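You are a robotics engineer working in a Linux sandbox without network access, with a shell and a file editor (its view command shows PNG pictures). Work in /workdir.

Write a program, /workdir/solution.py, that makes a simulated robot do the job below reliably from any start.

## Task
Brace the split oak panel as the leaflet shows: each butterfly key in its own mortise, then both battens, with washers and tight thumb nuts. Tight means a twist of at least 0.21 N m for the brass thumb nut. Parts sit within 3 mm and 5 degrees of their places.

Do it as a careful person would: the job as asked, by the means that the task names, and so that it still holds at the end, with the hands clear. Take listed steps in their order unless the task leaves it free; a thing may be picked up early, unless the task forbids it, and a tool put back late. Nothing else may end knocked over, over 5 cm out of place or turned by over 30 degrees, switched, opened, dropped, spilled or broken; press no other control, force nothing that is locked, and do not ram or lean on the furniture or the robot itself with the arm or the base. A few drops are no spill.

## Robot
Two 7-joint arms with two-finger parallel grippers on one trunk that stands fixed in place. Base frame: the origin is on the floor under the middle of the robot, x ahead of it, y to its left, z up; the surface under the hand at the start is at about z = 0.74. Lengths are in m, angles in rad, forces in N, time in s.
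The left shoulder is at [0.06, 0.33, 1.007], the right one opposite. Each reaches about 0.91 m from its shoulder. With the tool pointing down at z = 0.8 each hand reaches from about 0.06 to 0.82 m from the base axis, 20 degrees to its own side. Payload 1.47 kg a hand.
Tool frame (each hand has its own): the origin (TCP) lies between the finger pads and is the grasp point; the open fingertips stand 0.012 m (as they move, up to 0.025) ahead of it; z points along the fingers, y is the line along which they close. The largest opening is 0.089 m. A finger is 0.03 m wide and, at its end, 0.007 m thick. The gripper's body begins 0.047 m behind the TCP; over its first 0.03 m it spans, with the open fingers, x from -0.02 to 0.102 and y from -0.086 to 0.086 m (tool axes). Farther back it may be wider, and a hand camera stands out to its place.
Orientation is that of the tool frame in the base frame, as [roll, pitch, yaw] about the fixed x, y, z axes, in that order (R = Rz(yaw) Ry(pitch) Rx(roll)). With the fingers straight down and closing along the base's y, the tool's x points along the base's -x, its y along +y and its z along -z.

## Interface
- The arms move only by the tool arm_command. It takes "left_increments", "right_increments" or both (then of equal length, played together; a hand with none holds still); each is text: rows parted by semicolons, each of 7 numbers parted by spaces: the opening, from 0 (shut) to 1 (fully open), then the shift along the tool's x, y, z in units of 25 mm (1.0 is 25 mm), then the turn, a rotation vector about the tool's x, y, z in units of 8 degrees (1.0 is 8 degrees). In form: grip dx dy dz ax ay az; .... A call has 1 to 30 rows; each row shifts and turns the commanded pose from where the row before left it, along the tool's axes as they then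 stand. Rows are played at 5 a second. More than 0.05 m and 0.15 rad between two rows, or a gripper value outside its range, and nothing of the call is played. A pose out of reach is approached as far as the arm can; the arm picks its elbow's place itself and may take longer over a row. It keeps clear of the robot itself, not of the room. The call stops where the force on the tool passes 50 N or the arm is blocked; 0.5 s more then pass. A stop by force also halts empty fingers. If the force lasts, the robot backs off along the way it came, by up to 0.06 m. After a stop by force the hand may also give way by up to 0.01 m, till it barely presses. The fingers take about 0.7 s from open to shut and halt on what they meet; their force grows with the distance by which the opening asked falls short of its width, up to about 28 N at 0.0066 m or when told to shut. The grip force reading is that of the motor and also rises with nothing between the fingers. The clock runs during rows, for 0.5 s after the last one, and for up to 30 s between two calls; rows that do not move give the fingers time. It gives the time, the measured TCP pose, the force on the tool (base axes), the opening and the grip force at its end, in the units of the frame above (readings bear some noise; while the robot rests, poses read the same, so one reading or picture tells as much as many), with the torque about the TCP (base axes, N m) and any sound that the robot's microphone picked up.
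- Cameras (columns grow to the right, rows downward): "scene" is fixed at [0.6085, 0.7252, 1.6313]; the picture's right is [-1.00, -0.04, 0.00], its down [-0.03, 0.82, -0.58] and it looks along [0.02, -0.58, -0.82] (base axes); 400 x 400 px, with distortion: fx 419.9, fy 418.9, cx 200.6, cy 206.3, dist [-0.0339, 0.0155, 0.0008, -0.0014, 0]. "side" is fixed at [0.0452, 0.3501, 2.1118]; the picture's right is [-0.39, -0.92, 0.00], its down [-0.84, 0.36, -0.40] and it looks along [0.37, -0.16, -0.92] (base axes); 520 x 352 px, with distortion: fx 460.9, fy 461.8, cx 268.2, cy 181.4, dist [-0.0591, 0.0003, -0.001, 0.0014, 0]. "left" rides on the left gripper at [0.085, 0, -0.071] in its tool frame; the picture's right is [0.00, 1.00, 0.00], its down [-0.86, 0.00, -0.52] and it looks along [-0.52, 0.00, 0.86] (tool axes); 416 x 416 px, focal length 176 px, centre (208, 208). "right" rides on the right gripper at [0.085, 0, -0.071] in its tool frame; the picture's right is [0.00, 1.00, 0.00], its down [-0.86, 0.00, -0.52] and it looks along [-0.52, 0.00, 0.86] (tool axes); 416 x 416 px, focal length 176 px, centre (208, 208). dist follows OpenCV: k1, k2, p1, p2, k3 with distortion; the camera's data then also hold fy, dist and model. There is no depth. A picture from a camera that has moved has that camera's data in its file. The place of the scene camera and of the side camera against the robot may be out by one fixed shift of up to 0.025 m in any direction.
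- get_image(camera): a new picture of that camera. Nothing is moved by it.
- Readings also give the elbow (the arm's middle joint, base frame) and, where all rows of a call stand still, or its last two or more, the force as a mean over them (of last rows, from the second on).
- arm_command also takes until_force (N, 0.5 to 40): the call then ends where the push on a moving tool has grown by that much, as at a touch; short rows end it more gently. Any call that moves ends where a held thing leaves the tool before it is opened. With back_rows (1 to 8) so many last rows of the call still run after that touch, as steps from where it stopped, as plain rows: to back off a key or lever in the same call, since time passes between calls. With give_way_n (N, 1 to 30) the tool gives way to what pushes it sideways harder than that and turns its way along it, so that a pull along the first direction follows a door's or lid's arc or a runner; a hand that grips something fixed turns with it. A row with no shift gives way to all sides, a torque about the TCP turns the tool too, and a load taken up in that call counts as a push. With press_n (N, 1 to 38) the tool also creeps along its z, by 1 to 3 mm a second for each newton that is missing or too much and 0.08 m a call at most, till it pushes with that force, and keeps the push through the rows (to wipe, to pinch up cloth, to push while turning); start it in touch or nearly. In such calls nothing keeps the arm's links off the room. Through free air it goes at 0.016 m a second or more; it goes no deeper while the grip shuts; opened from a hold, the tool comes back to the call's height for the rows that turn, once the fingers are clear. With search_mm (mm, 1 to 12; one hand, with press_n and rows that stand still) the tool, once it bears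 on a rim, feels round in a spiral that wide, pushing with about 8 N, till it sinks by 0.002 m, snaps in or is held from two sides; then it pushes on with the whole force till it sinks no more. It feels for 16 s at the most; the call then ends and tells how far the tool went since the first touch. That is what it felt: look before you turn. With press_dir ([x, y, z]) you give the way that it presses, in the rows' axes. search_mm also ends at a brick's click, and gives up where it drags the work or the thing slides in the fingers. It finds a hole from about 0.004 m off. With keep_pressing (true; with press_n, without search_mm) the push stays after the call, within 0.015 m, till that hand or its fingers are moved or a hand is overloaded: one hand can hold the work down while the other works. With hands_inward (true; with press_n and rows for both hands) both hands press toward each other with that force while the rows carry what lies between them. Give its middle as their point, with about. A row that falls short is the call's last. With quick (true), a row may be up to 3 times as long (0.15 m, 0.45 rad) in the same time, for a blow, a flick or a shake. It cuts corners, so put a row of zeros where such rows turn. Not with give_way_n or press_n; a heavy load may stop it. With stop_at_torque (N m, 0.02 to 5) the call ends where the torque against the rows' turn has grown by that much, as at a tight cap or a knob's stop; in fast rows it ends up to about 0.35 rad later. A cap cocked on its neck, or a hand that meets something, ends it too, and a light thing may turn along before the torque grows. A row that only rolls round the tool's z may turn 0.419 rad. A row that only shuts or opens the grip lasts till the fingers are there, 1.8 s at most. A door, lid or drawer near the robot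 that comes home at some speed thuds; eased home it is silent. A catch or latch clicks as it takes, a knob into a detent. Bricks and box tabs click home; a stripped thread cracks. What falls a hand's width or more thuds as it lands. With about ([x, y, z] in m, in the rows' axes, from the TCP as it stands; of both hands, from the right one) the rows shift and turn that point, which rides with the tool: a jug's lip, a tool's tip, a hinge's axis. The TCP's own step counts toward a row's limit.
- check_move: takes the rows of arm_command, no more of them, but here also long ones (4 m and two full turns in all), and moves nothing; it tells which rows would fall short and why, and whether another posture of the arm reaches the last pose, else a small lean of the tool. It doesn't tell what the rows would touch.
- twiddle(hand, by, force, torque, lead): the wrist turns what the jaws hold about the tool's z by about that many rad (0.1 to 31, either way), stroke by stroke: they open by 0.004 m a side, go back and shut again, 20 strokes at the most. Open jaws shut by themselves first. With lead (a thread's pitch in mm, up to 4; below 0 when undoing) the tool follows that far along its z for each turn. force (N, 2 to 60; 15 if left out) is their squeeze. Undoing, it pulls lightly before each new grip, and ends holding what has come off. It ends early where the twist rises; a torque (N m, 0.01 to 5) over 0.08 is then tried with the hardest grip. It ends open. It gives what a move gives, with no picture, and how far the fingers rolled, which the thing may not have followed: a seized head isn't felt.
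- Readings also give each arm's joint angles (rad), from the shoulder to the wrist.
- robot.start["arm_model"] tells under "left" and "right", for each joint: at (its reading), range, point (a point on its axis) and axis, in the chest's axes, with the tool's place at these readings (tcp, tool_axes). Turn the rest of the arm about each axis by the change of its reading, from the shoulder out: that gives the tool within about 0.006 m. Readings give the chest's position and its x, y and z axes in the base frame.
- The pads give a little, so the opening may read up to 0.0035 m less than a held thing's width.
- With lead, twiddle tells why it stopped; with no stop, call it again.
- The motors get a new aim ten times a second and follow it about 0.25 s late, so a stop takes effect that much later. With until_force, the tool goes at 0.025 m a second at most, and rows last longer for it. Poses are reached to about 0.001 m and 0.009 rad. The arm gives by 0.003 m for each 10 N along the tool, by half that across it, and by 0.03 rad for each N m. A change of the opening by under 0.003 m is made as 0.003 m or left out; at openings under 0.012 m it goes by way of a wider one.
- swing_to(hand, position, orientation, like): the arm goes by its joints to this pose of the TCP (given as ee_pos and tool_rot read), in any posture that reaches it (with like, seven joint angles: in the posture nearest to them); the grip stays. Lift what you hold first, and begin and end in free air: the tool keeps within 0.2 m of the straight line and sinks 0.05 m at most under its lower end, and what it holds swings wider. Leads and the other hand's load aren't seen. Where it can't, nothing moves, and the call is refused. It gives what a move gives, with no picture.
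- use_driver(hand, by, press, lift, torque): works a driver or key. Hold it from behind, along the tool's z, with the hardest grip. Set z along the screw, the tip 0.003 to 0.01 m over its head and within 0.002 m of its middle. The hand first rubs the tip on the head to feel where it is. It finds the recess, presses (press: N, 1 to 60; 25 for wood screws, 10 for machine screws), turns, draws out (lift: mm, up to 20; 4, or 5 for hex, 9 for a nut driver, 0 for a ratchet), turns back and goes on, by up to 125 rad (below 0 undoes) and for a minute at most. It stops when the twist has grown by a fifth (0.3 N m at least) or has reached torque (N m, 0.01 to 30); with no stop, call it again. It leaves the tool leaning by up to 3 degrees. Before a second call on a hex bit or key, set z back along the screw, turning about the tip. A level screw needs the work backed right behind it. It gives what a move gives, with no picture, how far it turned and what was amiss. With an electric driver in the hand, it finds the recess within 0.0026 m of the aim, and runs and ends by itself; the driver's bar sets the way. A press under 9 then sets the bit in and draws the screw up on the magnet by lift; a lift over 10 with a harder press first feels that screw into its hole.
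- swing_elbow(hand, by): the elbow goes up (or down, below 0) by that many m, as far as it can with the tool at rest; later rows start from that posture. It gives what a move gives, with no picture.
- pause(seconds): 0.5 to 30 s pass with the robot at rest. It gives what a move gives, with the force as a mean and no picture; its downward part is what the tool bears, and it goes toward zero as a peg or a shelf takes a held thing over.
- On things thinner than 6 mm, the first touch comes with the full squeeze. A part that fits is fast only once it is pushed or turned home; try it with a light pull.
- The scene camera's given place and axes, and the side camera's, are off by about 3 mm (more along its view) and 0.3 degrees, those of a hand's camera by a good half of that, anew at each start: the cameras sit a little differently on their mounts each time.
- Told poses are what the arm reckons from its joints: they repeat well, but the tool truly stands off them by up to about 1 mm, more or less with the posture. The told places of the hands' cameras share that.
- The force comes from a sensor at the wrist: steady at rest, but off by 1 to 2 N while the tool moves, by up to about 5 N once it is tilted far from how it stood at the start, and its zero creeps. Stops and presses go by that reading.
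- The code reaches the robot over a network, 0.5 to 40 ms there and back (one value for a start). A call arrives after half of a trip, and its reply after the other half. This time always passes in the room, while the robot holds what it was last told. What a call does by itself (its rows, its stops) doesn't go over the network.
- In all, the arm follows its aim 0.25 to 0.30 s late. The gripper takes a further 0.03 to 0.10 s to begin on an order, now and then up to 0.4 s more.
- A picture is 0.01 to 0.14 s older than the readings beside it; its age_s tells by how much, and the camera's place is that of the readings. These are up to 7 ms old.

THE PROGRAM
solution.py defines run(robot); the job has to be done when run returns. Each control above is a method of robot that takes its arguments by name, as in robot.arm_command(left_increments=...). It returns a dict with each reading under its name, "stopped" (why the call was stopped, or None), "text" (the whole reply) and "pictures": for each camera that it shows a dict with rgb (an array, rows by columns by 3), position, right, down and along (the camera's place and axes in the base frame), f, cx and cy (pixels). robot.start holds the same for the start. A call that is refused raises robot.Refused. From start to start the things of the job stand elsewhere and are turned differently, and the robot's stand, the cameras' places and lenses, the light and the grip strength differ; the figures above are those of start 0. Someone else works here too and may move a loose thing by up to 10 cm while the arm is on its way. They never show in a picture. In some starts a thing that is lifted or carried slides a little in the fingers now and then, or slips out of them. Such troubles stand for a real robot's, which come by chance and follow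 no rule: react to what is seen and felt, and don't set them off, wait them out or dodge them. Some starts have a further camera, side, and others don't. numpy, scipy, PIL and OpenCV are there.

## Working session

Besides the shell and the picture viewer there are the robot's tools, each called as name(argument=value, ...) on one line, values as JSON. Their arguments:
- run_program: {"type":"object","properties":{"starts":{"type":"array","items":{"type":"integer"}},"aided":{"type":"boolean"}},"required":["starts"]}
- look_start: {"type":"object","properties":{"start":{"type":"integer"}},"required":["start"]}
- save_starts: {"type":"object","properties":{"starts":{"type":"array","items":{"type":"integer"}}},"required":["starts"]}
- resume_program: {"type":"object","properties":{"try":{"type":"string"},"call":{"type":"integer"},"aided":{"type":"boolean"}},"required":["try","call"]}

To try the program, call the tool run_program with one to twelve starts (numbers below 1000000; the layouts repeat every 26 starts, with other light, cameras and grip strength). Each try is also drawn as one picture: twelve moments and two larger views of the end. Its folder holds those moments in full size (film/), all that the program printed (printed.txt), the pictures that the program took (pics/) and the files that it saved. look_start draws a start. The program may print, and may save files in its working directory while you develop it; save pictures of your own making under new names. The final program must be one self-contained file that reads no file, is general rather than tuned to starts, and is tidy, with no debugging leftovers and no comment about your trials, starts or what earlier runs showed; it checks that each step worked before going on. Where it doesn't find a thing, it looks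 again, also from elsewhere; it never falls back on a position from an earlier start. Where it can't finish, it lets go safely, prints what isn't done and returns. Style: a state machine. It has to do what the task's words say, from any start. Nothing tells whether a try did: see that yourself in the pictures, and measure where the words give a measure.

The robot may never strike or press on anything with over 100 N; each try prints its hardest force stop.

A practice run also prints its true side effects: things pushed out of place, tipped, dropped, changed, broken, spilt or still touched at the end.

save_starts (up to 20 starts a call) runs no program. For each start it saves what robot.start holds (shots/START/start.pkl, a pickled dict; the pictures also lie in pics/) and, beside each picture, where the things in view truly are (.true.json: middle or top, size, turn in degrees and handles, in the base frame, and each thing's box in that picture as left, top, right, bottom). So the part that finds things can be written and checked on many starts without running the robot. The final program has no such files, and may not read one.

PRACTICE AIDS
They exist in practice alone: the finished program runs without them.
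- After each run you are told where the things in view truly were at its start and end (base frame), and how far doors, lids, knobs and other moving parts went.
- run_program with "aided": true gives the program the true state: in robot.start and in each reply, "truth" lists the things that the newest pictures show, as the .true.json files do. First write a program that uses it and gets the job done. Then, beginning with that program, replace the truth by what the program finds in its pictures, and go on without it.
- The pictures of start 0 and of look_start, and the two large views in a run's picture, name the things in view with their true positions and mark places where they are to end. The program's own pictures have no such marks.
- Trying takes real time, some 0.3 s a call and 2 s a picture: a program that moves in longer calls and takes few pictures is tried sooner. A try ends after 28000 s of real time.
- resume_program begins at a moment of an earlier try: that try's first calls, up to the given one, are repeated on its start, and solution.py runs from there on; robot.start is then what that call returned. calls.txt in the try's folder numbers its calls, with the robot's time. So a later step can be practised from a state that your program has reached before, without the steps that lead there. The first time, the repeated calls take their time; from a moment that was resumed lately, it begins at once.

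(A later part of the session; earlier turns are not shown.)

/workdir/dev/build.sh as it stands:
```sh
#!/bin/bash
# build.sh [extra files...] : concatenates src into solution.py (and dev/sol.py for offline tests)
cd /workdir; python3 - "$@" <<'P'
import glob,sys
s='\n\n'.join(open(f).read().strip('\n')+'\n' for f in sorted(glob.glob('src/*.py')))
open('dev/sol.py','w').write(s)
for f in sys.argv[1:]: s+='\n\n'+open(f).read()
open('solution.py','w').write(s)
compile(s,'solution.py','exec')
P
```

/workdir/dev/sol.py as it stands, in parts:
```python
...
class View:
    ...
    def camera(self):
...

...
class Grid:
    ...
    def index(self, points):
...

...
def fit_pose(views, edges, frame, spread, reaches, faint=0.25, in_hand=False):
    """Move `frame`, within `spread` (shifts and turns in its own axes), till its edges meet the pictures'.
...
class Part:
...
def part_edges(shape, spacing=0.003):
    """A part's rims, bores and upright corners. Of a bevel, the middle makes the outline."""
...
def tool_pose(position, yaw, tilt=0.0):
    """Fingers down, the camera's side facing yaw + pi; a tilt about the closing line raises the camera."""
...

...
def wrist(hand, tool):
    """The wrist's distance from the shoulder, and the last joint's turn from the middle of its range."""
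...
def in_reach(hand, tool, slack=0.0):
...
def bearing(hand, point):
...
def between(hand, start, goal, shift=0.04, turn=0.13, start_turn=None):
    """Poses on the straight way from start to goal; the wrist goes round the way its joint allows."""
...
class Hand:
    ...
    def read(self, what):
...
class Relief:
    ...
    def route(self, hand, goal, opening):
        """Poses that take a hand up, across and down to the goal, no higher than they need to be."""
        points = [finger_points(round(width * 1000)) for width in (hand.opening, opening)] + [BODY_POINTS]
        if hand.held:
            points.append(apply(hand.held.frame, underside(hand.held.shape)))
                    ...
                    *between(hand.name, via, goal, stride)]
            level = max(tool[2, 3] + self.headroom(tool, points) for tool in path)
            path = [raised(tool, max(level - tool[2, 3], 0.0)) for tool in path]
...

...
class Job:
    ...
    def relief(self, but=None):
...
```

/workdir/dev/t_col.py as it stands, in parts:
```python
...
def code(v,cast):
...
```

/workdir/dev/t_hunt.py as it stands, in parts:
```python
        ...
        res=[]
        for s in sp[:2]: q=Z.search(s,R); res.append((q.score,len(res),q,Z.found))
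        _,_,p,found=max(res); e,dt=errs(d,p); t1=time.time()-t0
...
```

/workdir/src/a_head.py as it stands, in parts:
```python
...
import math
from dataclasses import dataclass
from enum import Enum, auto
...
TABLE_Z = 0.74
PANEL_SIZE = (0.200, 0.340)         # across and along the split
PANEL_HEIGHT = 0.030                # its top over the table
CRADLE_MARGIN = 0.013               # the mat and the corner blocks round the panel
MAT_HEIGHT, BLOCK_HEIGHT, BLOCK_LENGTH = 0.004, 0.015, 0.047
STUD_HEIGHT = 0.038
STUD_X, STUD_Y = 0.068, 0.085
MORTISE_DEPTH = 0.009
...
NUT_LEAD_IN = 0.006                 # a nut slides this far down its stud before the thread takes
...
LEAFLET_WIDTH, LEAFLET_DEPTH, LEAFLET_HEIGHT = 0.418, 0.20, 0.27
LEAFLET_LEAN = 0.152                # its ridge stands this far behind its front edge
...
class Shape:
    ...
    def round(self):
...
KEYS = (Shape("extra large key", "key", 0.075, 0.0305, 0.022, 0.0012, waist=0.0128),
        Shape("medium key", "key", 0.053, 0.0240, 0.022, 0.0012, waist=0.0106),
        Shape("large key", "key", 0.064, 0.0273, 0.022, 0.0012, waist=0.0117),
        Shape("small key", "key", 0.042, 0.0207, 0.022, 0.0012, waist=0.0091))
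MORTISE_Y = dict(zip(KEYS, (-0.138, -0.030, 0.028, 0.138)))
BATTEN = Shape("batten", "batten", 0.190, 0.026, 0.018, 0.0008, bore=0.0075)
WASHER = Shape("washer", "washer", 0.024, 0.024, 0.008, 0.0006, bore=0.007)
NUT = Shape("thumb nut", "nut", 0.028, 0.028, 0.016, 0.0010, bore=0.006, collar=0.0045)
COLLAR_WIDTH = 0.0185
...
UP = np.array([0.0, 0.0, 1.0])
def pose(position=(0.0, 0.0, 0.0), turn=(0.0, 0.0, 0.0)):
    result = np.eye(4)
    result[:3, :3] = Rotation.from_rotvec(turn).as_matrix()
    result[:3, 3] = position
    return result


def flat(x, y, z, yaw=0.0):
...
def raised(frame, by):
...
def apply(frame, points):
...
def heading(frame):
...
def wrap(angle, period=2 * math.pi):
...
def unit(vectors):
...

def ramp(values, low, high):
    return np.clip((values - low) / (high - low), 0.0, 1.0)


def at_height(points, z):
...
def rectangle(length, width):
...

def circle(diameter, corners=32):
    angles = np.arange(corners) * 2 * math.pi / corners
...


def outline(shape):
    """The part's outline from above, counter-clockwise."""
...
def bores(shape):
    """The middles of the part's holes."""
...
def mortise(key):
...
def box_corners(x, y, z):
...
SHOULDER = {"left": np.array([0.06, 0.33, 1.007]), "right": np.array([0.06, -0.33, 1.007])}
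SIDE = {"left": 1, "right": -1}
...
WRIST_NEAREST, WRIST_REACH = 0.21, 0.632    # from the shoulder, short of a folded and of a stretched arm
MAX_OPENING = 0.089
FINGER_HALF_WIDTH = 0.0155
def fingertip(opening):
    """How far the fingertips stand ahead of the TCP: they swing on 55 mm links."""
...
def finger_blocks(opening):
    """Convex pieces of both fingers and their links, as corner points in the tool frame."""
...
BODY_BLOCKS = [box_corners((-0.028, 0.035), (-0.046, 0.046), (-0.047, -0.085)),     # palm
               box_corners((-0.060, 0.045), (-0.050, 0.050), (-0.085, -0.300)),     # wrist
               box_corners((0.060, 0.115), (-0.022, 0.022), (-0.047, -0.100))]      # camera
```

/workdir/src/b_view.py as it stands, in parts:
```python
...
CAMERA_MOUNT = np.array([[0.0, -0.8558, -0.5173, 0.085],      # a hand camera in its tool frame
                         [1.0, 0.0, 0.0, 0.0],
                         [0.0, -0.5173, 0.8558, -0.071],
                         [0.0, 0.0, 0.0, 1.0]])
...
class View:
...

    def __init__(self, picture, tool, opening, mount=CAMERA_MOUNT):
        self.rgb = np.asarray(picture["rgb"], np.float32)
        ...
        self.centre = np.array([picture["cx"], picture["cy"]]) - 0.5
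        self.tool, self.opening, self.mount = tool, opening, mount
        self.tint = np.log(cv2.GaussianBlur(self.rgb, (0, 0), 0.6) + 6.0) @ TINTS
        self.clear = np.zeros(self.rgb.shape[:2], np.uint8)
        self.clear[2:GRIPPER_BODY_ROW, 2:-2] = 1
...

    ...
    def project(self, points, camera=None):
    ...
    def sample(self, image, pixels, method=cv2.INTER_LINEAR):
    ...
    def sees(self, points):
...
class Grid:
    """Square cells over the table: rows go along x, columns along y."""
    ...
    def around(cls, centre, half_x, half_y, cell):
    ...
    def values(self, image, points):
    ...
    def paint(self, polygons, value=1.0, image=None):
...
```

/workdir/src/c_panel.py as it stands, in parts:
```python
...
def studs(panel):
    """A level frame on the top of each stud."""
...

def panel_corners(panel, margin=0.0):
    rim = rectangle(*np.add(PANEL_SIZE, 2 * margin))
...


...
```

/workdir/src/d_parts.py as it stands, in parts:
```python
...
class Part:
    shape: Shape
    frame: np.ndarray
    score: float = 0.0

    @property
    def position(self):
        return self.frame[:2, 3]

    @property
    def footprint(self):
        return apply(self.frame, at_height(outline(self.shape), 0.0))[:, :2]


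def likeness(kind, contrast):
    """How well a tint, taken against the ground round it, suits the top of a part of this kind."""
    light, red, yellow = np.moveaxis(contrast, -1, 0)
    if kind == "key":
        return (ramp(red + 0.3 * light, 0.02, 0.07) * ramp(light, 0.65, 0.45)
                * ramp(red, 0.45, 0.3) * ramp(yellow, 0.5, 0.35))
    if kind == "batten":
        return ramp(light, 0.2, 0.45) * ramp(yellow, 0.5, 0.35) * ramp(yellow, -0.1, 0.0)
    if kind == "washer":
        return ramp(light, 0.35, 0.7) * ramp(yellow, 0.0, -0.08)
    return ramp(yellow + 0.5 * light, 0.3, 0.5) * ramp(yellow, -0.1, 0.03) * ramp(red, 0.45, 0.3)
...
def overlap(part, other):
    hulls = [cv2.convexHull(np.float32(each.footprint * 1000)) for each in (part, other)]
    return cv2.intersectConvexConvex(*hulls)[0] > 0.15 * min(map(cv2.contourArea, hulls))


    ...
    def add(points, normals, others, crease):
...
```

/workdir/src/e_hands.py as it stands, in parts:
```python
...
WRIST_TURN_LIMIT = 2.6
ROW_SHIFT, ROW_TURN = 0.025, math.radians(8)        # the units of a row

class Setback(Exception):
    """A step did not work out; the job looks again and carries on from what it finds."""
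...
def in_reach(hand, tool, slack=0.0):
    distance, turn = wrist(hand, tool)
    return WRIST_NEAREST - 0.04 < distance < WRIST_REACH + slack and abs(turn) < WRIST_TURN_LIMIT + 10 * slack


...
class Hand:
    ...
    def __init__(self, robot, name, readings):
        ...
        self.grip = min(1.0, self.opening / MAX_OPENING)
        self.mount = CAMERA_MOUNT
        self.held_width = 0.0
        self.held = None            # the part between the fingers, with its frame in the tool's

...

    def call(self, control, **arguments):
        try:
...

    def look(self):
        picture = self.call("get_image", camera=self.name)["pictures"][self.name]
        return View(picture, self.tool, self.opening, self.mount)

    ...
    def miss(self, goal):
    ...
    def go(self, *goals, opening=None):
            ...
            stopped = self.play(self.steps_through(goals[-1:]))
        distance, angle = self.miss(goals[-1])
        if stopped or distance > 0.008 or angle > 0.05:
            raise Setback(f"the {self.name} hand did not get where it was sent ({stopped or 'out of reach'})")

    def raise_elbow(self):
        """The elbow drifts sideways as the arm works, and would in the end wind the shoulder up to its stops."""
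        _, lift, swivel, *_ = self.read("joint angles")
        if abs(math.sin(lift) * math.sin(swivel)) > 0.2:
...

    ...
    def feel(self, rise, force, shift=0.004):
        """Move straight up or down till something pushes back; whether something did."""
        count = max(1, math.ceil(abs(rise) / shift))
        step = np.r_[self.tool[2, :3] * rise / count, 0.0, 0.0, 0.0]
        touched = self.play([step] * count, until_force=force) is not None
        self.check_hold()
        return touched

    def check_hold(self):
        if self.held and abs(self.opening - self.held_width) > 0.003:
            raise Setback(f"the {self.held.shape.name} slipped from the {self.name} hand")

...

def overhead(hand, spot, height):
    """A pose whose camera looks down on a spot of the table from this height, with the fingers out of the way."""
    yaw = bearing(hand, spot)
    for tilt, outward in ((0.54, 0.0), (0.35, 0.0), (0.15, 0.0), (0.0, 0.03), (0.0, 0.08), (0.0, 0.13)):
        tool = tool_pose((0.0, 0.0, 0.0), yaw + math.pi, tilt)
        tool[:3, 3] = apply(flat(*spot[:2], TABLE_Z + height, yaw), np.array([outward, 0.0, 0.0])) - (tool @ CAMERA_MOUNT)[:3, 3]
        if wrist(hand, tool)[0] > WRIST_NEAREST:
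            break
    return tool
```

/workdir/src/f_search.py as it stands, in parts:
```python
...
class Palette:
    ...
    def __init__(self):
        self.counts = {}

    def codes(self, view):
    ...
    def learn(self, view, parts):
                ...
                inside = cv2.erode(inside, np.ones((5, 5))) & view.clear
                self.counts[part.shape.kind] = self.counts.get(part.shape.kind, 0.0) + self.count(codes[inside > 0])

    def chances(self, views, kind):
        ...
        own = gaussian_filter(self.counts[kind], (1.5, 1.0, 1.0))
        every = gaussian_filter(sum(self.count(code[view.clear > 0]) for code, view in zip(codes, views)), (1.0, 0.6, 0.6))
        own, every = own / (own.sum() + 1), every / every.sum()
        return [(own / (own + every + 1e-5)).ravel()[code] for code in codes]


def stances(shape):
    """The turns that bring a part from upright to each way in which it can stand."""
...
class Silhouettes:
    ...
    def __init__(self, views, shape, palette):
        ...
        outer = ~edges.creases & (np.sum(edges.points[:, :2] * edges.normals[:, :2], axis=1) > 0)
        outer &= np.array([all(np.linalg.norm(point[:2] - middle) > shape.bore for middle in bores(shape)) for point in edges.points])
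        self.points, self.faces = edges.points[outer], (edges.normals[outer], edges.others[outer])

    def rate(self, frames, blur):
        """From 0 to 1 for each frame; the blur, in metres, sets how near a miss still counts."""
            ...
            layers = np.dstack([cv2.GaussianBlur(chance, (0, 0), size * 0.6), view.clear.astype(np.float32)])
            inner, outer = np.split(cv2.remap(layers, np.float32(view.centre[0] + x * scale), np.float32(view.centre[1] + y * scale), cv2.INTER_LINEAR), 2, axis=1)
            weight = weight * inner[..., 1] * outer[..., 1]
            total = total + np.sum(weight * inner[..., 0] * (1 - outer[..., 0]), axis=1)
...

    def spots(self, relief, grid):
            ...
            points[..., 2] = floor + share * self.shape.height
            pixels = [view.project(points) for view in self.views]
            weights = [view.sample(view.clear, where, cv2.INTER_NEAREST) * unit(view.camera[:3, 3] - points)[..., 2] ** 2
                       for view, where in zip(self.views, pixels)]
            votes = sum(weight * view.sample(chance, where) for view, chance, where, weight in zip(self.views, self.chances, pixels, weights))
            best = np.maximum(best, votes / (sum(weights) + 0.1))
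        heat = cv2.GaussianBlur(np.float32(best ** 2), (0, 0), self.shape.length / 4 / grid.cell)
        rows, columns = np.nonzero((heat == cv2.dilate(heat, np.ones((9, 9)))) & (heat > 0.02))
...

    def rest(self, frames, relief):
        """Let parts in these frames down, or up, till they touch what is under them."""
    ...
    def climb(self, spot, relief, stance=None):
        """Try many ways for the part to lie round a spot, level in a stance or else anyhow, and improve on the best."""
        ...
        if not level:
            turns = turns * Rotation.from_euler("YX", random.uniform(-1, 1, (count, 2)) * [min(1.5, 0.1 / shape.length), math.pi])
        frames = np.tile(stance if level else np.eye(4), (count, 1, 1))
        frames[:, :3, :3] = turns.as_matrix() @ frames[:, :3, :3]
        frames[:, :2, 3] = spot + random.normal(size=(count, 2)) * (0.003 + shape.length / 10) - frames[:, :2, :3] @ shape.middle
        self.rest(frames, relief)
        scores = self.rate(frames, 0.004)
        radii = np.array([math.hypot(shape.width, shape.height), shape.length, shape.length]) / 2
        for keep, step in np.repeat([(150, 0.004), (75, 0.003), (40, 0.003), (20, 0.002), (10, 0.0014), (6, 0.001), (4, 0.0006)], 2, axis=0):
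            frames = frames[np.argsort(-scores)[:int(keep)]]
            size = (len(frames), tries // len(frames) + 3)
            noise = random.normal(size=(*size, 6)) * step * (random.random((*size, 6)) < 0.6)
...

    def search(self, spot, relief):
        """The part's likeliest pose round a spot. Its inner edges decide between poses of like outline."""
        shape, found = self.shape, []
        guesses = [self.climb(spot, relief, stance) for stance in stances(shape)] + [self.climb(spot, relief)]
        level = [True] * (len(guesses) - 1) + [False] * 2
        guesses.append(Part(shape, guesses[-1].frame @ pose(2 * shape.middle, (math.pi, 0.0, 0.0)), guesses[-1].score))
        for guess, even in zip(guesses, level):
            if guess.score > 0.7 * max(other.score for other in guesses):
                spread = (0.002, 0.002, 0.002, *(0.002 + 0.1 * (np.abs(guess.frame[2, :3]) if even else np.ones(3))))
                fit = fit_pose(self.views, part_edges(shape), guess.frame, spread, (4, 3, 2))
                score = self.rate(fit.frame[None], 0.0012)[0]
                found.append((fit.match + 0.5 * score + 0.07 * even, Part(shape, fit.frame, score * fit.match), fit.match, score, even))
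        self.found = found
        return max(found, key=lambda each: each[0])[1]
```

```bash
cd /workdir; cp -r src bak/src_016; python3 - <<'P'
import re
def sub(p,a,b):
    s=open(p).read(); assert s.count(a)==1,(p,a,s.count(a)); open(p,'w').write(s.replace(a,b))

# ---- head
sub('src/a_head.py','''def circle(diameter, corners=32):''','''def angle_between(a, b):
    return math.atan2(np.linalg.norm(np.cross(a, b)), np.dot(a, b))


def circle(diameter, corners=32):''') if False else None
sub('src/a_head.py','''def ramp(values, low, high):''','''def angle_between(a, b):
    return math.atan2(np.linalg.norm(np.cross(a, b)), np.dot(a, b))


def distance(a, b):
    """How far apart two points are as seen from above."""
    return math.hypot(a[0] - b[0], a[1] - b[1])


def ramp(values, low, high):''')

# ---- view
sub('src/b_view.py','''    def __init__(self, picture, tool, opening, mount=CAMERA_MOUNT):''','''    def __init__(self, picture, tool, opening, mount=CAMERA_MOUNT, cast=0.0):''')
sub('src/b_view.py','''self.tool, self.opening, self.mount = tool, opening, mount
''','''self.tool, self.opening, self.mount = tool, opening, mount
        self.cast = cast        # the tint that the oak has in this camera
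''')

# ---- panel
sub('src/c_panel.py','''def panel_corners(panel, margin=0.0):''','''def oak_tint(views, panel):
    points = apply(panel, Grid.around((0, 0), 0.09, 0.16, 0.005).points(0.0).reshape(-1, 3))
    return np.median(np.vstack([view.sample(view.tint, view.project(points))[view.sees(points)] for view in views]),
                     axis=0)


def panel_corners(panel, margin=0.0):''')

# ---- parts
sub('src/d_parts.py','''    score: float = 0.0

    @property
    def position(self):
        return self.frame[:2, 3]

    @property
    def footprint(self):
        return apply(self.frame, at_height(outline(self.shape), 0.0))[:, :2]
''','''    score: float = 0.0
    inspected: bool = False         # whether its frame comes from a close look from all sides

    @property
    def position(self):
        return apply(self.frame, self.shape.middle)[:2]

    @property
    def tilt(self):
        return angle_between(self.frame[:3, 2], UP)

    def corners(self, grow=0.0):
        """The corners of a convex body round the part."""
        rim = outline(self.shape)
        rim = rim + grow * np.sign(rim)
        return apply(self.frame, np.vstack([at_height(rim, 0.0), at_height(rim, self.shape.height)]))

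    @property
    def footprint(self):
        return cv2.convexHull(np.float32(self.corners()[:, :2]))[:, 0]
''')
sub('src/d_parts.py','''    hulls = [cv2.convexHull(np.float32(each.footprint * 1000)) for each in (part, other)]''','''    hulls = [each.footprint * 1000 for each in (part, other)]''')
s=open('src/d_parts.py').read()
s=re.sub(r'def solid\(part, grow=0.0\):.*?\n\n\n','',s,flags=re.S); open('src/d_parts.py','w').write(s)
P
cat > src/f_plan.py <<'P'
# --------------------------------------------------------------------------- room to move

WORK_AREA = Grid.around((0.60, 0.10), 0.50, 0.80, 0.002)
MARGINS = (0.002, 0.004, 0.008, 0.014)


def filled(blocks, spacing):
    """Points all through six-sided blocks, each given by its eight corners."""
    clouds = []
    for block in blocks:
        cloud = block.reshape(2, 2, 2, 3)
        for axis in range(3):
            low, high = np.take(cloud, 0, axis), np.take(cloud, 1, axis)
            count = 1 + math.ceil(np.linalg.norm(high - low, axis=-1).max() / spacing)
            cloud = np.linspace(low, high, count, axis=axis)
        clouds.append(cloud.reshape(-1, 3))
    return np.vstack(clouds)


@lru_cache(maxsize=1024)
def finger_points(opening):
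    blocks = finger_blocks(opening)
    return np.vstack([filled(blocks[::3], 0.004), filled(blocks, 0.008)])


@lru_cache(maxsize=None)
def part_points(shape):
    half_x, half_y = shape.length / 2, shape.width / 2
    return filled([box_corners((-half_x, half_x), (-half_y, half_y), (0.0, shape.height))], 0.008)


BODY_POINTS = filled(BODY_BLOCKS, 0.02)


class Relief:
    """How high things stand over each cell of the work area."""

    def __init__(self, panel, leaflet, parts, bare):
        self.bare, self.grown = bare, {}
        mat = rectangle(*np.add(PANEL_SIZE, 2 * CRADLE_MARGIN))
        block = rectangle(BLOCK_LENGTH, BLOCK_LENGTH)
        tops = [(mat, MAT_HEIGHT - PANEL_HEIGHT)]
        tops += [(block + corner - np.sign(corner) * BLOCK_LENGTH / 2, BLOCK_HEIGHT - PANEL_HEIGHT) for corner in mat]
        tops += [(rectangle(*PANEL_SIZE), 0.0)] + [(mortise(key), -MORTISE_DEPTH) for key in KEYS]
        things = [apply(stud, at_height(circle(0.007), 0.0)) for stud in studs(panel)]
        things += [apply(part.frame, at_height(outline(part.shape), part.shape.height)) if part.tilt < 0.01
                   else at_height(part.footprint, part.corners()[:, 2].max()) for part in parts]
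        heights = np.full((WORK_AREA.rows, WORK_AREA.columns), TABLE_Z, np.float32)
        for top in [apply(panel, at_height(*top)) for top in tops] + sorted(things, key=lambda top: top[0, 2]):
            WORK_AREA.paint([top], top[0, 2], heights)
        self.tent = np.zeros_like(heights)
        if leaflet is not None:
            x, y, _ = np.moveaxis(apply(np.linalg.inv(leaflet), WORK_AREA.points(TABLE_Z)), -1, 0)
            wall = x > LEAFLET_DEPTH + 0.005        # the leaflet stands with its back to a wall
            beside = np.abs(y) > LEAFLET_WIDTH / 2 + 0.005
            self.tent = np.float32(ramp(x, -0.006, LEAFLET_LEAN - 0.006) * LEAFLET_HEIGHT * ~beside + wall)
        self.heights = np.maximum(heights, TABLE_Z + self.tent)
        self.floor = cv2.erode(self.heights, np.ones((3, 3)))

    def over(self, points, margin):
        """How far each point is above the highest thing within the margin round it."""
        if margin not in self.grown:
            size = 2 * round(margin / WORK_AREA.cell) + 1
            self.grown[margin] = cv2.dilate(self.heights, cv2.getStructuringElement(cv2.MORPH_ELLIPSE, (size, size)))
        return points[:, 2] - WORK_AREA.values(self.grown[margin], points)

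    def crowding(self, tool, opening):
        """The cost of the things round the gripper at this pose; endless where it would touch one."""
        fingers, body = apply(tool, finger_points(round(opening, 3))), apply(tool, BODY_POINTS)
        cost = 0.0
        for margin, price in zip(MARGINS, (math.inf, 0.5, 0.15, 0.04)):
            if self.over(fingers, margin).min() < 0.0 or self.over(body, 2 * margin + 0.004).min() < 0.006:
                cost = price
                break
        low = fingers[fingers[:, 2] < TABLE_Z + 0.02]
        return cost + (0.5 * np.mean(1 - WORK_AREA.values(self.bare, low)) if len(low) else 0.0)

    def clear_of_all(self, tool, points):
        """This pose, raised as far as it takes for these points of the tool to pass well over everything."""
        places = apply(tool, points)
        foreign = TABLE_Z + 0.02 * (1 - WORK_AREA.values(self.bare, places)) - places[:, 2]
        return raised(tool, max(0.0, 0.015 + max(-self.over(places, 0.02).min(), foreign.max())))

    def route(self, hand, goal, opening):
        """Poses that take a hand up, across and down to the goal, no higher than they need to be."""
        points = [finger_points(round(width, 3)) for width in (hand.opening, opening)] + [BODY_POINTS]
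        if hand.held:
            points.append(apply(hand.held.frame, part_points(hand.held.shape)))
        points, start, routes = np.vstack(points), hand.tool, []
        stride = 0.025 if hand.held else 0.04
        straight = between(hand.name, start, goal, 0.01, start_turn=hand.turn)
        for back in (0.0, 0.07, 0.14, 0.22):
            via = flat(-back, 0.0, 0.0) @ straight[len(straight) // 2]
            path = [start, *between(hand.name, start, via, stride, start_turn=hand.turn),
                    *between(hand.name, via, goal, stride)]
            level = max(self.clear_of_all(raised(tool, TABLE_Z - tool[2, 3]), points)[2, 3] for tool in path)
            path = [raised(tool, max(level - tool[2, 3], 0.0)) for tool in path]
            spans = [wrist(hand.name, tool)[0] for tool in path]
            strain = max(max(spans) - WRIST_REACH, WRIST_NEAREST - min(spans), 0.0)
            routes.append((6 * level + back + 20 * strain, path))
        return min(routes, key=lambda route: route[0])[1] + [goal]

    def free_spots(self, radius):
        """Places on the bare table with this much room round them."""
        free = (self.bare > 0.5) & (self.heights < TABLE_Z + 0.001)
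        room = cv2.distanceTransform(free.astype(np.uint8), cv2.DIST_L2, 5) * WORK_AREA.cell
        return WORK_AREA.points(TABLE_Z)[::10, ::10][room[::10, ::10] > radius]


# --------------------------------------------------------------------------- grips

TILTS = (0.0, 0.07, -0.07, 0.14, -0.14, 0.21, 0.3, -0.25, 0.4, -0.45, 0.5, 0.6, 0.7, 0.8, 0.9, 1.0)
FITTING_TILT = 0.15         # a part is fitted with the tool at least this upright
MAX_ROLL = 0.8
SKEWS = ((0.0, 0.0), (0.25, 0.0), (-0.25, 0.0), (0.0, 0.12), (0.0, -0.12), (0.0, 0.24), (0.0, -0.24))   # yaw, roll
PAD_SPOTS = (0.0, 0.007, -0.007, 0.0125, -0.0125)       # where a part may lie across the pads' width
PAD_DEPTH, PAD_RIM = 0.008, 0.0015                      # and how far in from their tips, at the most and the least
TIP_CLEARANCE = 0.0012
RELEASE = 0.010             # how much the fingers open to let go
HOVER = 0.05


@dataclass(frozen=True)
class Hold:
    """A line through a part along which the fingers can close, in the part's frame."""
    point: tuple
    axis: tuple
    width: float
    tip: float = 0.0        # if the part can be fitted while held so: the height of the fingers' lowest corner

    def squared(self, part, tool):
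        """The part's frame in the tool's, once the pads have squared it up between them."""
        held = np.linalg.inv(tool) @ part.frame
        point, axis = apply(held, np.array(self.point)), held[:3, :3] @ self.axis
        return pose(point * [1, 0, 1], np.cross(axis, [0, 1, 0])) @ pose(-point) @ held


def holds(shape):
    faces = [Hold((0.0, 0.0, shape.height / 2), (0, 0, sign), shape.height) for sign in (1, -1)]
    if shape.round:
        z, tip = (0.0055, TIP_CLEARANCE) if shape is WASHER else (0.0095, 0.003)
        return [Hold((0.0, 0.0, z), (x, y, 0), shape.width, tip) for x, y in circle(2.0, 24)] + faces
    if shape is BATTEN:
        return [hold for x in (0.0, -0.02, 0.02, -0.045, 0.045) for sign in (1, -1) for hold in (
            Hold((x, 0.0, 0.011), (0, sign, 0), shape.width, 0.005 * (abs(x) < 0.03)),
            Hold((x, 0.0, shape.height / 2), (0, 0, sign), shape.height))]
    across = shape.waist + (shape.width - shape.waist) * FINGER_HALF_WIDTH / (shape.length / 2)
    return [hold for sign in (1, -1) for hold in (Hold((0.0, 0.0, 0.014), (sign, 0, 0), shape.length, 0.012),
                                                  Hold((0.0, 0.0, 0.014), (0, sign, 0), across))] + faces


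def same_ways(shape, frame):
    """The frames in which a part looks just as it does in this one."""
    turns = np.radians(np.arange(0, 360, 15 if shape.round else 180))
    return [frame @ flat(0.0, 0.0, 0.0, turn) for turn in turns]


def backed_off(tool, by):
    """The tool drawn back from between what it grips: upward, but in the plane of its pads."""
    return pose(by * unit(UP - tool[2, 1] * tool[:3, 1])) @ tool


def posture_cost(name, tool):
    """Endless out of reach; else it grows toward the limits of the arm."""
    if not (in_reach(name, tool) and in_reach(name, raised(tool, HOVER), slack=0.006)):
        return math.inf
    span, turn = wrist(name, tool)
    return (0.15 * float(ramp(span, WRIST_REACH - 0.03, WRIST_REACH))
            + 0.03 * abs(turn) + 0.2 * max(abs(turn) - 2.0, 0.0))


def best_landing(name, held, frames, relief, opening):
    """The cheapest of these frames to set a part down in, held so in the tool's frame: (cost, frame)."""
    best = (math.inf, None)
    for frame in frames:
        tool = frame @ np.linalg.inv(held)
        cost = posture_cost(name, tool)
        if cost < best[0]:
            best = min(best, (cost + relief.crowding(tool, opening), frame), key=lambda option: option[0])
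    return best


def righting(shape, held):
    """How to lean the tool so that a held part comes to stand as near upright as it can.

    Returns the cost of the work that is then left, and the lean in the tool's axes.
    """
    options = []
    for up in (held[:3, 2], -held[:3, 2])[:1 if shape.collar else 2]:
        axis, angle = unit(np.cross(up, -UP) + [0.0, 1e-9, 0.0]), angle_between(up, -UP)
        limit = 1 / max(abs(axis[0]) / MAX_ROLL, axis[1] / max(TILTS), axis[1] / min(TILTS))
        topples = math.atan2(COLLAR_WIDTH if shape.collar else shape.width, shape.height) - 0.15
        quarters = 0 if angle - limit < topples else 1 if angle - limit < math.pi / 2 + 0.3 else 2
        wanted = angle - quarters * math.pi / 2
        options.append((3 * quarters + 2 * max(wanted - limit, 0.0), axis * min(wanted, limit)))
    return min(options, key=lambda option: option[0])


@dataclass
class Grip:
    cost: float
    hand: str = None
    hold: Hold = None
    tool: np.ndarray = None
    opening: float = 0.0    # of the fingers as they go down round the part
    place: object = None    # where the part goes straight to; without one it is first set down in easy reach


class GripPlanner:
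    """Looks for the cheapest way to pick a part up: for one of its places if it can go there at once."""

    def __init__(self, part, relief, places, panel, failed):
        self.part, self.relief, self.places, self.panel, self.failed = part, relief, places, panel, failed
        self.corners = part.corners()
        self.best = Grip(math.inf)

    def plan(self, names):
        ways = []
        for hold, (yaw, roll) in product(holds(self.part.shape), SKEWS):
            x, y, z = self.part.frame[:3, :3] @ hold.axis
            slope = math.asin(np.clip(z, -1, 1)) + roll
            if abs(slope) <= MAX_ROLL and not (yaw and self.part.shape.kind != "key"):
                line = flat(0, 0, 0, math.atan2(y, x) - math.pi / 2 + yaw) @ pose(turn=(slope, 0.0, 0.0))
                cost = abs(slope) + abs(yaw) + abs(roll) * (1.5 + 20 * hold.width) + 4 * abs(hold.point[0])
                fits = hold.tip and not (yaw or roll) and self.part.tilt < 0.01
                ways += [(cost + abs(tilt), hold, line, tilt, True) for tilt in TILTS
                         if fits and abs(tilt) < FITTING_TILT]
                ways += [(cost + abs(tilt) + 1.0, hold, line, tilt, False) for tilt in TILTS]
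        for cost, hold, line, tilt, direct in sorted(ways, key=lambda way: way[0]):
            if cost >= self.best.cost:
                break
            tool = line @ tool_pose((0.0, 0.0, 0.0), 0.0, tilt)
            if not direct:
                cost += righting(self.part.shape, hold.squared(self.part, tool))[0]
            for name in names:
                if cost < self.best.cost:
                    self.weigh(cost, name, hold, tool, direct)
        return self.best if self.best.hand else None

    def placings(self, hold, tool, opening, direct):
        """Poses of a tool, turned like this one, that have the hold's line between the pads, with their costs."""
        point = apply(self.part.frame, np.array(hold.point))
        reach = min((finger_points(round(width, 3)) @ tool[2, :3]).min() for width in (opening, hold.width))
        lowest = self.corners[:, 2].min() + (hold.tip if direct else TIP_CLEARANCE)
        aside, _, ahead = np.abs((self.part.frame[:3, :3] @ hold.axis) @ tool[:3, :3]) * hold.width / 2
        for spot, rise in [(0.0, 0.0)] if direct else product(PAD_SPOTS, (0.0, 0.003, 0.006)):
            pad = np.array([spot, 0.0, fingertip(hold.width)])
            depth = min((lowest - reach - point[2] + tool[2, :3] @ pad) / tool[2, 2], PAD_DEPTH + ahead) - rise
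            if direct or (depth - ahead >= PAD_RIM and abs(spot) + aside <= FINGER_HALF_WIDTH - PAD_RIM):
                cost = 0.0 if direct else 20 * abs(spot) + 60 * (PAD_DEPTH + ahead - depth)
                yield cost, pose(point - tool[:3, :3] @ (pad - depth * UP)) @ tool

    def weigh(self, cost, name, hold, turned_tool, direct):
        extent = 2 * np.abs((self.corners - apply(self.part.frame, np.array(hold.point))) @ turned_tool[:3, 1]).max()
        for play, price in ((0.018, 0.0), (0.011, 0.2), (0.006, 0.7)):
            opening = min(extent + play, MAX_OPENING)
            for extra, tool in self.placings(hold, turned_tool, opening, direct):
                total = cost + price + extra + 20 * max(extent + 0.006 - MAX_OPENING, 0.0)
                if total < self.best.cost:
                    total += posture_cost(name, tool) + sum(alike(tool, other) for other in self.failed)
                for there, width in ((tool, opening), (tool, hold.width), (backed_off(tool, 0.02), opening)):
                    if total < self.best.cost:
                        total += self.relief.crowding(there, width) * (1.0 if (there is tool and width == opening) else 0.01)
                if total < self.best.cost:
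                    onward, place = self.best_place(name, hold, tool) if direct else (0.0, None)
                    if total + onward < self.best.cost:
                        self.best = Grip(total + onward, name, hold, tool, opening, place)

    def best_place(self, name, hold, tool):
        held = hold.squared(self.part, tool)
        options = [(best_landing(name, held, same_ways(place.shape, self.panel @ place.seat), self.relief,
                                 hold.width + RELEASE)[0] + place.price(name, self.panel), place)
                   for place in self.places]
        return min(options, key=lambda option: option[0], default=(math.inf, None))


def alike(tool, other):
    return distance(tool[:3, 3], other[:3, 3]) < 0.015 and np.trace(tool[:3, :3].T @ other[:3, :3]) > 2.9


# --------------------------------------------------------------------------- the leaflet's steps

@dataclass(eq=False)
class Place:
    """Where a part belongs, in the panel's frame."""
    name: str
    shape: Shape
    seat: np.ndarray        # the part's frame once it is home
    entry: float            # its height over the seat when it first meets the mortise's rim or the stud
    slide: float = 0.0      # its height over the seat when it has been pushed as far as it goes
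    done: bool = False

    def price(self, name, panel):
        """A nut has to be turned with the tool upright, which takes more reach than setting it on."""
        if self.shape is not NUT:
            return 0.0
        x, y, z = (panel @ self.seat)[:3, 3]
        return posture_cost(name, tool_pose((x, y, z + 0.03), bearing(name, (x, y)) + math.pi))

    def has(self, part, panel):
        """Whether this part sits here, as far down as a push would take it."""
        there = np.linalg.inv(panel @ self.seat) @ part.frame
        askew = 0.0 if part.shape.round else abs(wrap(heading(there), math.pi))
        return (part.shape is self.shape and part.tilt < 0.25 and askew < 0.06
                and math.hypot(*there[:2, 3]) < 0.004 and -0.004 < there[2, 3] < self.slide + 0.003)


def leaflet_steps():
    sides = {"first": -1, "second": 1}
    corners = {f"{end} stud of the {side} batten": (sx * STUD_X, sy * STUD_Y)
               for side, sy in sides.items() for end, sx in (("far", 1), ("near", -1))}
    on_washer = BATTEN.height + WASHER.height
    return [[Place(key.name, key, flat(0.0, MORTISE_Y[key], -MORTISE_DEPTH), MORTISE_DEPTH) for key in KEYS],
            [Place(f"{side} batten", BATTEN, flat(0.0, sy * STUD_Y, 0.0), STUD_HEIGHT) for side, sy in sides.items()],
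            [Place(f"washer on the {name}", WASHER, flat(*xy, BATTEN.height), STUD_HEIGHT - BATTEN.height)
             for name, xy in corners.items()],
            [Place(f"thumb nut on the {name}", NUT, flat(*xy, on_washer), STUD_HEIGHT - on_washer,
                   STUD_HEIGHT - on_washer - NUT_LEAD_IN) for name, xy in corners.items()]]
P
```

```text
(no output)
```

```bash
cd /workdir; python3 - <<'P'
def sub(p,a,b):
    s=open(p).read(); assert s.count(a)==1,(p,a,s.count(a)); open(p,'w').write(s.replace(a,b))
p='src/f_plan.py'
s=open(p).read(); a=s.index('    def crowding('); b=s.index('    def route(')
s=s[:a]+'''    def touches(self, tool, opening, margin=MARGINS[0]):
        """Whether the gripper at this pose comes within the margin of something; its body keeps farther off."""
        return (self.over(apply(tool, finger_points(round(opening, 3))), margin).min() < 0.0
                or self.over(apply(tool, BODY_POINTS), 2 * margin + 0.004).min() < 0.006)

    def crowding(self, tool, opening):
        """The cost of the things round the gripper at this pose; endless where it would touch one."""
        cost = next((price for margin, price in zip(MARGINS, (math.inf, 0.5, 0.15, 0.04))
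                     if self.touches(tool, opening, margin)), 0.0)
        fingers = apply(tool, finger_points(round(opening, 3)))
        low = fingers[fingers[:, 2] < TABLE_Z + 0.02]
        return cost + (0.5 * np.mean(1 - WORK_AREA.values(self.bare, low)) if len(low) else 0.0)

    def headroom(self, tool, points):
        """How far the tool has to rise for these points of it to pass well over everything."""
        places = apply(tool, points)
        foreign = TABLE_Z + 0.02 * (1 - WORK_AREA.values(self.bare, places)) - places[:, 2]
        return 0.015 + max(-self.over(places, 0.02).min(), foreign.max())

'''+s[b:]
open(p,'w').write(s)
sub(p,'level = max(self.clear_of_all(raised(tool, TABLE_Z - tool[2, 3]), points)[2, 3] for tool in path)','level = max(tool[2, 3] + self.headroom(tool, points) for tool in path)')
sub(p,'''                for there, width in ((tool, opening), (tool, hold.width), (backed_off(tool, 0.02), opening)):
                    if total < self.best.cost:
                        total += self.relief.crowding(there, width) * (1.0 if (there is tool and width == opening) else 0.01)
                if total < self.best.cost:
                    onward, place = self.best_place(name, hold, tool) if direct else (0.0, None)
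                    if total + onward < self.best.cost:
                        self.best = Grip(total + onward, name, hold, tool, opening, place)
''','''                if total >= self.best.cost or any(self.relief.touches(*stage) for stage in (
                        (tool, opening), (tool, hold.width), (backed_off(tool, 0.02), opening))):
                    continue
                onward, place = self.best_place(name, hold, tool) if direct else (0.0, None)
                total += self.relief.crowding(tool, opening) + onward
                if total < self.best.cost:
                    self.best = Grip(total, name, hold, tool, opening, place)
''')
sub(p,'''            pad = np.array([spot, 0.0, fingertip(hold.width)])
            depth = min((lowest - reach - point[2] + tool[2, :3] @ pad) / tool[2, 2], PAD_DEPTH + ahead) - rise
''','''            rim = pose(point) @ tool @ pose((-spot, 0.0, -fingertip(hold.width)))
            depth = min((lowest - reach - rim[2, 3]) / tool[2, 2], PAD_DEPTH + ahead) - rise
''')
sub(p,"yield cost, pose(point - tool[:3, :3] @ (pad - depth * UP)) @ tool","yield cost, rim @ pose((0.0, 0.0, depth))")

# ---- faster pose(), it is called very often
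sub('src/a_head.py','''    result = np.eye(4)
    result[:3, :3] = Rotation.from_rotvec(turn).as_matrix()
''','''    result = np.eye(4)
    result[:3, :3] = cv2.Rodrigues(np.array(turn, float))[0]
''')

# ---- hands
p='src/e_hands.py'
sub(p,'''ROW_SHIFT, ROW_TURN''','''REST_POSTURE = [-0.55, -0.38, 0.0, 2.19, 0.0, 1.33, -0.6]       # the elbow up and no joint near a stop
ROW_SHIFT, ROW_TURN''')
sub(p,'''    distance, turn = wrist(hand, tool)
    return WRIST_NEAREST - 0.04 < distance < WRIST_REACH''','''    span, turn = wrist(hand, tool)
    return WRIST_NEAREST - 0.04 < span < WRIST_REACH''')
sub(p,'''        self.mount = CAMERA_MOUNT
''','''        self.mount, self.cast = CAMERA_MOUNT, 0.0
        self.rest = tool_pose(SHOULDER[name] + [0.30, SIDE[name] * 0.21, 0.04], math.pi)
''')
sub(p,'''    def call(self, control''','''    @property
    def wound_up(self):
        """The elbow drifts sideways as the arm works, and would in the end wind the shoulder up to its stops."""
        return abs(self.read("joint angles")[2]) > 1.2

    @property
    def holding(self):
        return self.held is not None and abs(self.opening - self.held_width) < 0.003

    def call(self, control''')
sub(p,'self.opening, self.mount)','self.opening, self.mount, self.cast)')
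sub(p,'''        distance, angle = self.miss(goals[-1])
        if stopped or distance > 0.008 or angle > 0.05:
            raise Setback(f"the {self.name} hand did not get where it was sent ({stopped or 'out of reach'})")
''','''        gap, angle = self.miss(goals[-1])
        if stopped or gap > 0.008 or angle > 0.05:
            self.check_hold()
            raise Setback(f"the {self.name} hand did not get where it was sent ({stopped or 'out of reach'})")

    def swing_to_rest(self):
        self.call("swing_to", hand=self.name, position=self.rest[:3, 3].tolist(),
                  orientation=Rotation.from_matrix(self.rest[:3, :3]).as_euler("xyz").tolist(), like=REST_POSTURE)
''')
sub(p,'''        """The elbow drifts sideways as the arm works, and would in the end wind the shoulder up to its stops."""
        _, lift''','''        _, lift''')
sub(p,'''        """Move straight up or down till something pushes back; whether something did."""
        count = max(1, math.ceil(abs(rise) / shift))
        step = np.r_[self.tool[2, :3] * rise / count, 0.0, 0.0, 0.0]
''','''        """Move straight up or down till something pushes back; whether something did."""
        return self.feel_to(raised(self.tool, rise), force, shift)

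    def feel_to(self, goal, force, shift=0.004):
        way = (np.linalg.inv(self.tool) @ goal)[:3, 3]
        count = max(1, math.ceil(np.linalg.norm(way) / shift))
        step = np.r_[way / count, 0.0, 0.0, 0.0]
''')
sub(p,'''        if self.held and abs(self.opening - self.held_width) > 0.003:''','''        if self.held and not self.holding:''')
s=open(p).read(); a=s.index('def overhead(')
s=s[:a]+'''def overhead(hand, spot, height):
    """A pose whose camera looks down on a spot of the table from this height, with the fingers out of the way."""
    above = flat(*SHOULDER[hand][:2], TABLE_Z + height, bearing(hand, spot))
    far = min(distance(spot, SHOULDER[hand]), 0.82)
    for tilt, outward in ((0.54, 0.0), (0.35, 0.0), (0.15, 0.0), (0.0, 0.03), (0.0, 0.08), (0.0, 0.13)):
        tool = tool_pose((0.0, 0.0, 0.0), math.pi, tilt)
        tool = above @ pose([far + outward, 0.0, 0.0] - (tool @ CAMERA_MOUNT)[:3, 3]) @ tool
        if wrist(hand, tool)[0] > WRIST_NEAREST:
            break
    return tool


def close_up(hand, spot, height, turn):
    """A pose that shows a spot slantwise from close by, leaning about it as far as the arm's reach asks."""
    for lean in (0.0, 0.2, -0.2, 0.4, -0.4, 0.6, 0.8):
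        tool = (flat(*spot[:2], TABLE_Z + 0.02, bearing(hand, spot)) @ pose(turn=(0.0, -lean, 0.0))
                @ tool_pose((0.0, 0.0, height - 0.02), math.pi + turn))
        if WRIST_NEAREST < wrist(hand, tool)[0] < WRIST_REACH - 0.015:
            break
    return tool
'''
open(p,'w').write(s)

# ---- search
p='src/f_search.py'
sub(p,'''        self.counts = {}
''','''        self.counts = {kind: np.zeros(self.BINS, np.float32) for kind in ("key", "batten", "washer", "nut")}
''')
sub(p,'''self.counts[part.shape.kind] = self.counts.get(part.shape.kind, 0.0) + self.count(codes[inside > 0])''','''self.counts[part.shape.kind] += self.count(codes[inside > 0])''')
sub(p,'''        every = gaussian_filter(sum(self.count(code[view.clear > 0]) for code, view in zip(codes, views)), (1.0, 0.6, 0.6))
        own, every = own / (own.sum() + 1), every / every.sum()
''','''        every = sum(self.count(code[view.clear > 0]) for code, view in zip(codes, views))
        every = gaussian_filter(every, (1.0, 0.6, 0.6))
        own, every = own / (own.sum() + 1), every / (every.sum() + 1)
''')
sub(p,'''        outer &= np.array([all(np.linalg.norm(point[:2] - middle) > shape.bore for middle in bores(shape)) for point in edges.points])
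''','''        for middle in bores(shape):
            outer &= np.linalg.norm(edges.points[:, :2] - middle, axis=1) > shape.bore
''')
sub(p,'''            inner, outer = np.split(cv2.remap(layers, np.float32(view.centre[0] + x * scale), np.float32(view.centre[1] + y * scale), cv2.INTER_LINEAR), 2, axis=1)
''','''            columns, rows = np.float32(view.centre[0] + x * scale), np.float32(view.centre[1] + y * scale)
            inner, outer = np.split(cv2.remap(layers, columns, rows, cv2.INTER_LINEAR), 2, axis=1)
''')
sub(p,'''            pixels = [view.project(points) for view in self.views]
            weights = [view.sample(view.clear, where, cv2.INTER_NEAREST) * unit(view.camera[:3, 3] - points)[..., 2] ** 2
                       for view, where in zip(self.views, pixels)]
            votes = sum(weight * view.sample(chance, where) for view, chance, where, weight in zip(self.views, self.chances, pixels, weights))
            best = np.maximum(best, votes / (sum(weights) + 0.1))
''','''            votes, weights = 0.0, 0.1
            for view, chance in zip(self.views, self.chances):
                weight = view.sees(points) * unit(view.camera[:3, 3] - points)[..., 2] ** 2
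                votes, weights = votes + weight * view.sample(chance, view.project(points)), weights + weight
            best = np.maximum(best, votes / weights * (WORK_AREA.values(relief.tent, points) < 0.005))
''')
sub(p,'''            turns = turns * Rotation.from_euler("YX", random.uniform(-1, 1, (count, 2)) * [min(1.5, 0.1 / shape.length), math.pi])
''','''            steepest = min(1.5, 0.1 / shape.length)
            turns = turns * Rotation.from_euler("YX", random.uniform(-1, 1, (count, 2)) * [steepest, math.pi])
''')
sub(p,'''        frames[:, :2, 3] = spot + random.normal(size=(count, 2)) * (0.003 + shape.length / 10) - frames[:, :2, :3] @ shape.middle
''','''        middles = spot + random.normal(size=(count, 2)) * (0.003 + shape.length / 10)
        frames[:, :2, 3] = middles - frames[:, :2, :3] @ shape.middle
''')
sub(p,'''        for keep, step in np.repeat([(150, 0.004), (75, 0.003), (40, 0.003), (20, 0.002), (10, 0.0014), (6, 0.001), (4, 0.0006)], 2, axis=0):
            frames = frames[np.argsort(-scores)[:int(keep)]]
''','''        for keep, step in zip(np.repeat([150, 75, 40, 20, 10, 6, 4], 2), np.repeat([4, 3, 3, 2, 1.4, 1, 0.6], 2) / 1000):
            frames = frames[np.argsort(-scores)[:keep]]
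''')
s=open(p).read(); a=s.index('    def search(')
s=s[:a]+'''    def search(self, spot, relief):
        """The part's likeliest pose round a spot. Its inner edges decide between poses of like outline."""
        shape, found = self.shape, []
        guesses = [self.climb(spot, relief, stance) for stance in stances(shape)] + [self.climb(spot, relief)]
        guesses.append(Part(shape, turned_over(guesses[-1]), guesses[-1].score))
        for guess in guesses:
            if guess.score > 0.7 * max(other.score for other in guesses):
                level = guess not in guesses[-2:]
                turns = 0.002 + 0.1 * (np.abs(guess.frame[2, :3]) if level else np.ones(3))
                fit = fit_pose(self.views, part_edges(shape), guess.frame, (0.002, 0.002, 0.002, *turns), (4, 3, 2))
                score = self.rate(fit.frame[None], 0.0012)[0]
                found.append((fit.match + 0.5 * score + 0.07 * level, Part(shape, fit.frame, score * fit.match, True)))
        return levelled(max(found, key=lambda each: each[0], default=(0.0, guesses[0]))[1], relief)


def turned_over(part):
    return part.frame @ pose(2 * part.shape.middle, (math.pi, 0.0, 0.0))


def turned_about_middle(part, turn):
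    middle = apply(part.frame, part.shape.middle)
    return replace(part, frame=pose(middle, turn) @ pose(-middle) @ part.frame)


def squared_up(part):
    """The part turned into the nearest way in which it can stand."""
    sides = np.vstack([part.frame[:3, :3].T, -part.frame[:3, :3].T])
    top = sides[np.argmax(sides[:, 2])]
    return turned_about_middle(part, unit(np.cross(top, UP)) * angle_between(top, UP))


def levelled(part, relief):
    """The same part in its plainest frame, and standing squarely on what is under it if it very nearly does."""
    if part.tilt > math.pi / 2 and not part.shape.collar:
        part = replace(part, frame=turned_over(part))
    if part.shape.round:
        part = replace(part, frame=part.frame @ flat(0, 0, 0, math.atan2(part.frame[2, 1], part.frame[2, 0])))
    square = squared_up(part)
    if np.abs(square.corners() - part.corners())[:, 2].max() > 0.0018:
        return part
    core = apply(square.frame, 0.8 * part_points(part.shape) + 0.2 * part.shape.middle)
    gap = square.corners()[:, 2].min() - WORK_AREA.values(relief.floor, core).max()
    return replace(square, frame=raised(square.frame, -gap if abs(gap) < 0.003 else 0.0))
'''
open(p,'w').write(s)
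sub('src/a_head.py','from dataclasses import dataclass','from dataclasses import dataclass, replace')
P
cd dev; sed -i 's/S\.solid(p,\([0-9.]*\))/p.corners(\1)/' t_hunt.py t_wide.py; python3 - <<'P'
p='t_hunt.py'; s=open(p).read()
s=s.replace(",q,Z.found))",",q,[]))"); open(p,'w').write(s)
P
./build.sh; python3 t_hunt.py | awk '{printf "%s | ", $0; if (NR%2==0) print ""}' | tr -s ' '
```

```text
10.0 medium 0 sc 0.52 [-0.1 -0.3 0.1] 0 0.9s | 10.1 extra l 30 sc 0.56 [-0.3 0.2 1. ] -2 1.1s | 
10.2 large k 0 sc 0.50 [ 0.4 -0.4 0.1] 0 1.0s | 10.3 small k 90 sc 0.45 [0.8 0.8 2. ] -11 1.8s BAD | 
10.4 batten 0 sc 0.45 [-0.8 -0.7 1.1] 0 1.1s | 10.5 batten 148 sc 0.50 [-0.5 -0.7 0.4] 2 0.9s | 
11.0 batten 180 sc 0.45 [-1.3 -0.2 -0.9] 0 1.3s | 11.1 large k 180 sc 0.41 [-0.4 0.2 -0.9] 0 1.2s | 
11.2 medium 0 sc 0.47 [-0.1 0.3 -0.9] 0 1.0s | 11.3 small k 103 sc 0.50 [-0.3 -0.2 -0.7] -1 0.9s | 
11.4 extra l 90 sc 0.59 [-0.6 0.4 0.3] -0 1.3s | 12.0 batten 0 sc 0.52 [ 0.4 -0.8 0. ] 0 1.1s | 
12.1 large k 0 sc 0.42 [-0. 0.6 -0.7] 0 1.1s | 12.2 medium 0 sc 0.44 [ 0.1 0.4 -0.7] nan 1.1s | 
12.3 small k 180 sc 0.67 [-0.6 0.4 0. ] 0 0.9s | 12.4 batten 180 sc 0.53 [ 0.3 0.3 -0.7] 0 1.3s | 
13.0 washer 0 sc 0.65 [-0.5 -0.9 0.7] 0 0.8s | 15.0 small k 0 sc 0.43 [-0.1 0.1 -0.5] 0 0.9s | 
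15.1 extra l 40 sc 0.59 [-0.6 -0.5 0.4] 0 1.1s | 15.2 batten 0 sc 0.41 [-0.6 -0.8 -0.5] 0 1.1s | 
15.3 large k 0 sc 0.43 [-0.3 -0.1 -0.5] 0 1.1s | 15.4 medium 150 sc 0.47 [-0. -0.5 -0.8] -1 1.0s | 
15.5 batten 0 sc 0.46 [-0.1 -0.5 0. ] 0 1.1s | 3.0 medium 90 sc 0.47 [-0.7 -0.5 0. ] -0 1.0s | 
3.1 large k 25 sc 0.47 [ 0.1 -0.1 -0.3] -2 1.2s | 3.2 extra l 11 sc 0.50 [ 0.6 -0.6 2.3] -0 1.2s | 
3.3 batten 0 sc 0.51 [ 0.7 -0.7 -0.5] 0 1.1s | 3.4 small k 0 sc 0.53 [-0.4 -0.8 -0.5] 0 1.7s | 
3.5 batten 90 sc 0.32 [-0. -0.3 -0.5] -0 2.1s | 4.0 washer 0 sc 0.44 [0.2 1. 1.1] 0 0.8s | 
4.1 thumb n 0 sc 0.51 [-0.3 -0.9 1.2] 0 1.0s | 4.2 thumb n 0 sc 0.39 [-0.5 -0.6 1.2] nan 0.8s | 
4.3 thumb n 0 sc 0.39 [-0.1 0.4 0.9] nan 0.8s | 4.4 washer 0 sc 0.62 [-0.2 -0. 1.2] 0 1.3s | 
4.5 washer 0 sc 0.55 [-1. 0.1 1.2] 0 0.7s | 5.0 thumb n 180 sc 0.55 [-0.4 0.5 0.4] -0 0.9s | 
5.1 washer 0 sc 0.55 [0.8 0.3 0.4] 0 0.7s | 5.2 washer 0 sc 0.61 [-0.9 -0. 0.4] 0 0.7s | 
5.3 thumb n 55 sc 0.42 [ 0.3 -0.2 -0.7] 2 0.9s | 5.4 thumb n 0 sc 0.45 [-0.7 0.3 0.4] 0 0.9s | 
5.5 washer 0 sc 0.53 [ 0. -0. 0.] nan 0.7s | 5.6 washer 0 sc 0.63 [0.2 0.4 0.4] 0 0.7s | 
5.7 thumb n 32 sc 0.61 [ 0.8 -0.6 0.2] 3 1.8s | 6.0 batten 90 sc 0.42 [ 0. -0.5 0.5] -0 1.3s | 
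6.1 batten 0 sc 0.38 [-0.1 -0.1 0.5] 0 1.3s | 6.2 small k 90 sc 0.51 [ 0.5 -0.3 0.9] -0 2.1s | 
6.3 medium 46 sc 0.55 [ 0.7 -1.3 0.9] -0 0.9s | 6.4 extra l 0 sc 0.53 [-0.7 0. 0.5] 0 1.3s | 
7.0 washer 0 sc 0.49 [-0. -0.1 0.1] 0 1.5s | 8.0 medium 90 sc 0.52 [ 0.5 0.6 -0. ] -0 1.0s | 
8.1 batten 0 sc 0.46 [-0.3 0.1 -0. ] nan 1.1s | 8.2 large k 158 sc 0.49 [ 0.4 0.2 -0.2] -1 2.1s | 
8.3 batten 0 sc 0.55 [-0.1 -0. -0. ] nan 1.2s | 8.4 small k 180 sc 0.59 [ 1.7 -1.4 0. ] 0 1.0s | 
8.5 extra l 28 sc 0.55 [ 0.2 0.4 -0.5] -0 1.2s | /workdir/dev/t_hunt.py:22: RuntimeWarning: invalid value encountered in arccos
  c=S.apply(p.frame,np.array([0,0,p.shape.height/2])); t=np.degrees(np.arccos(p.frame[2,2])); T=d['tilt']
```

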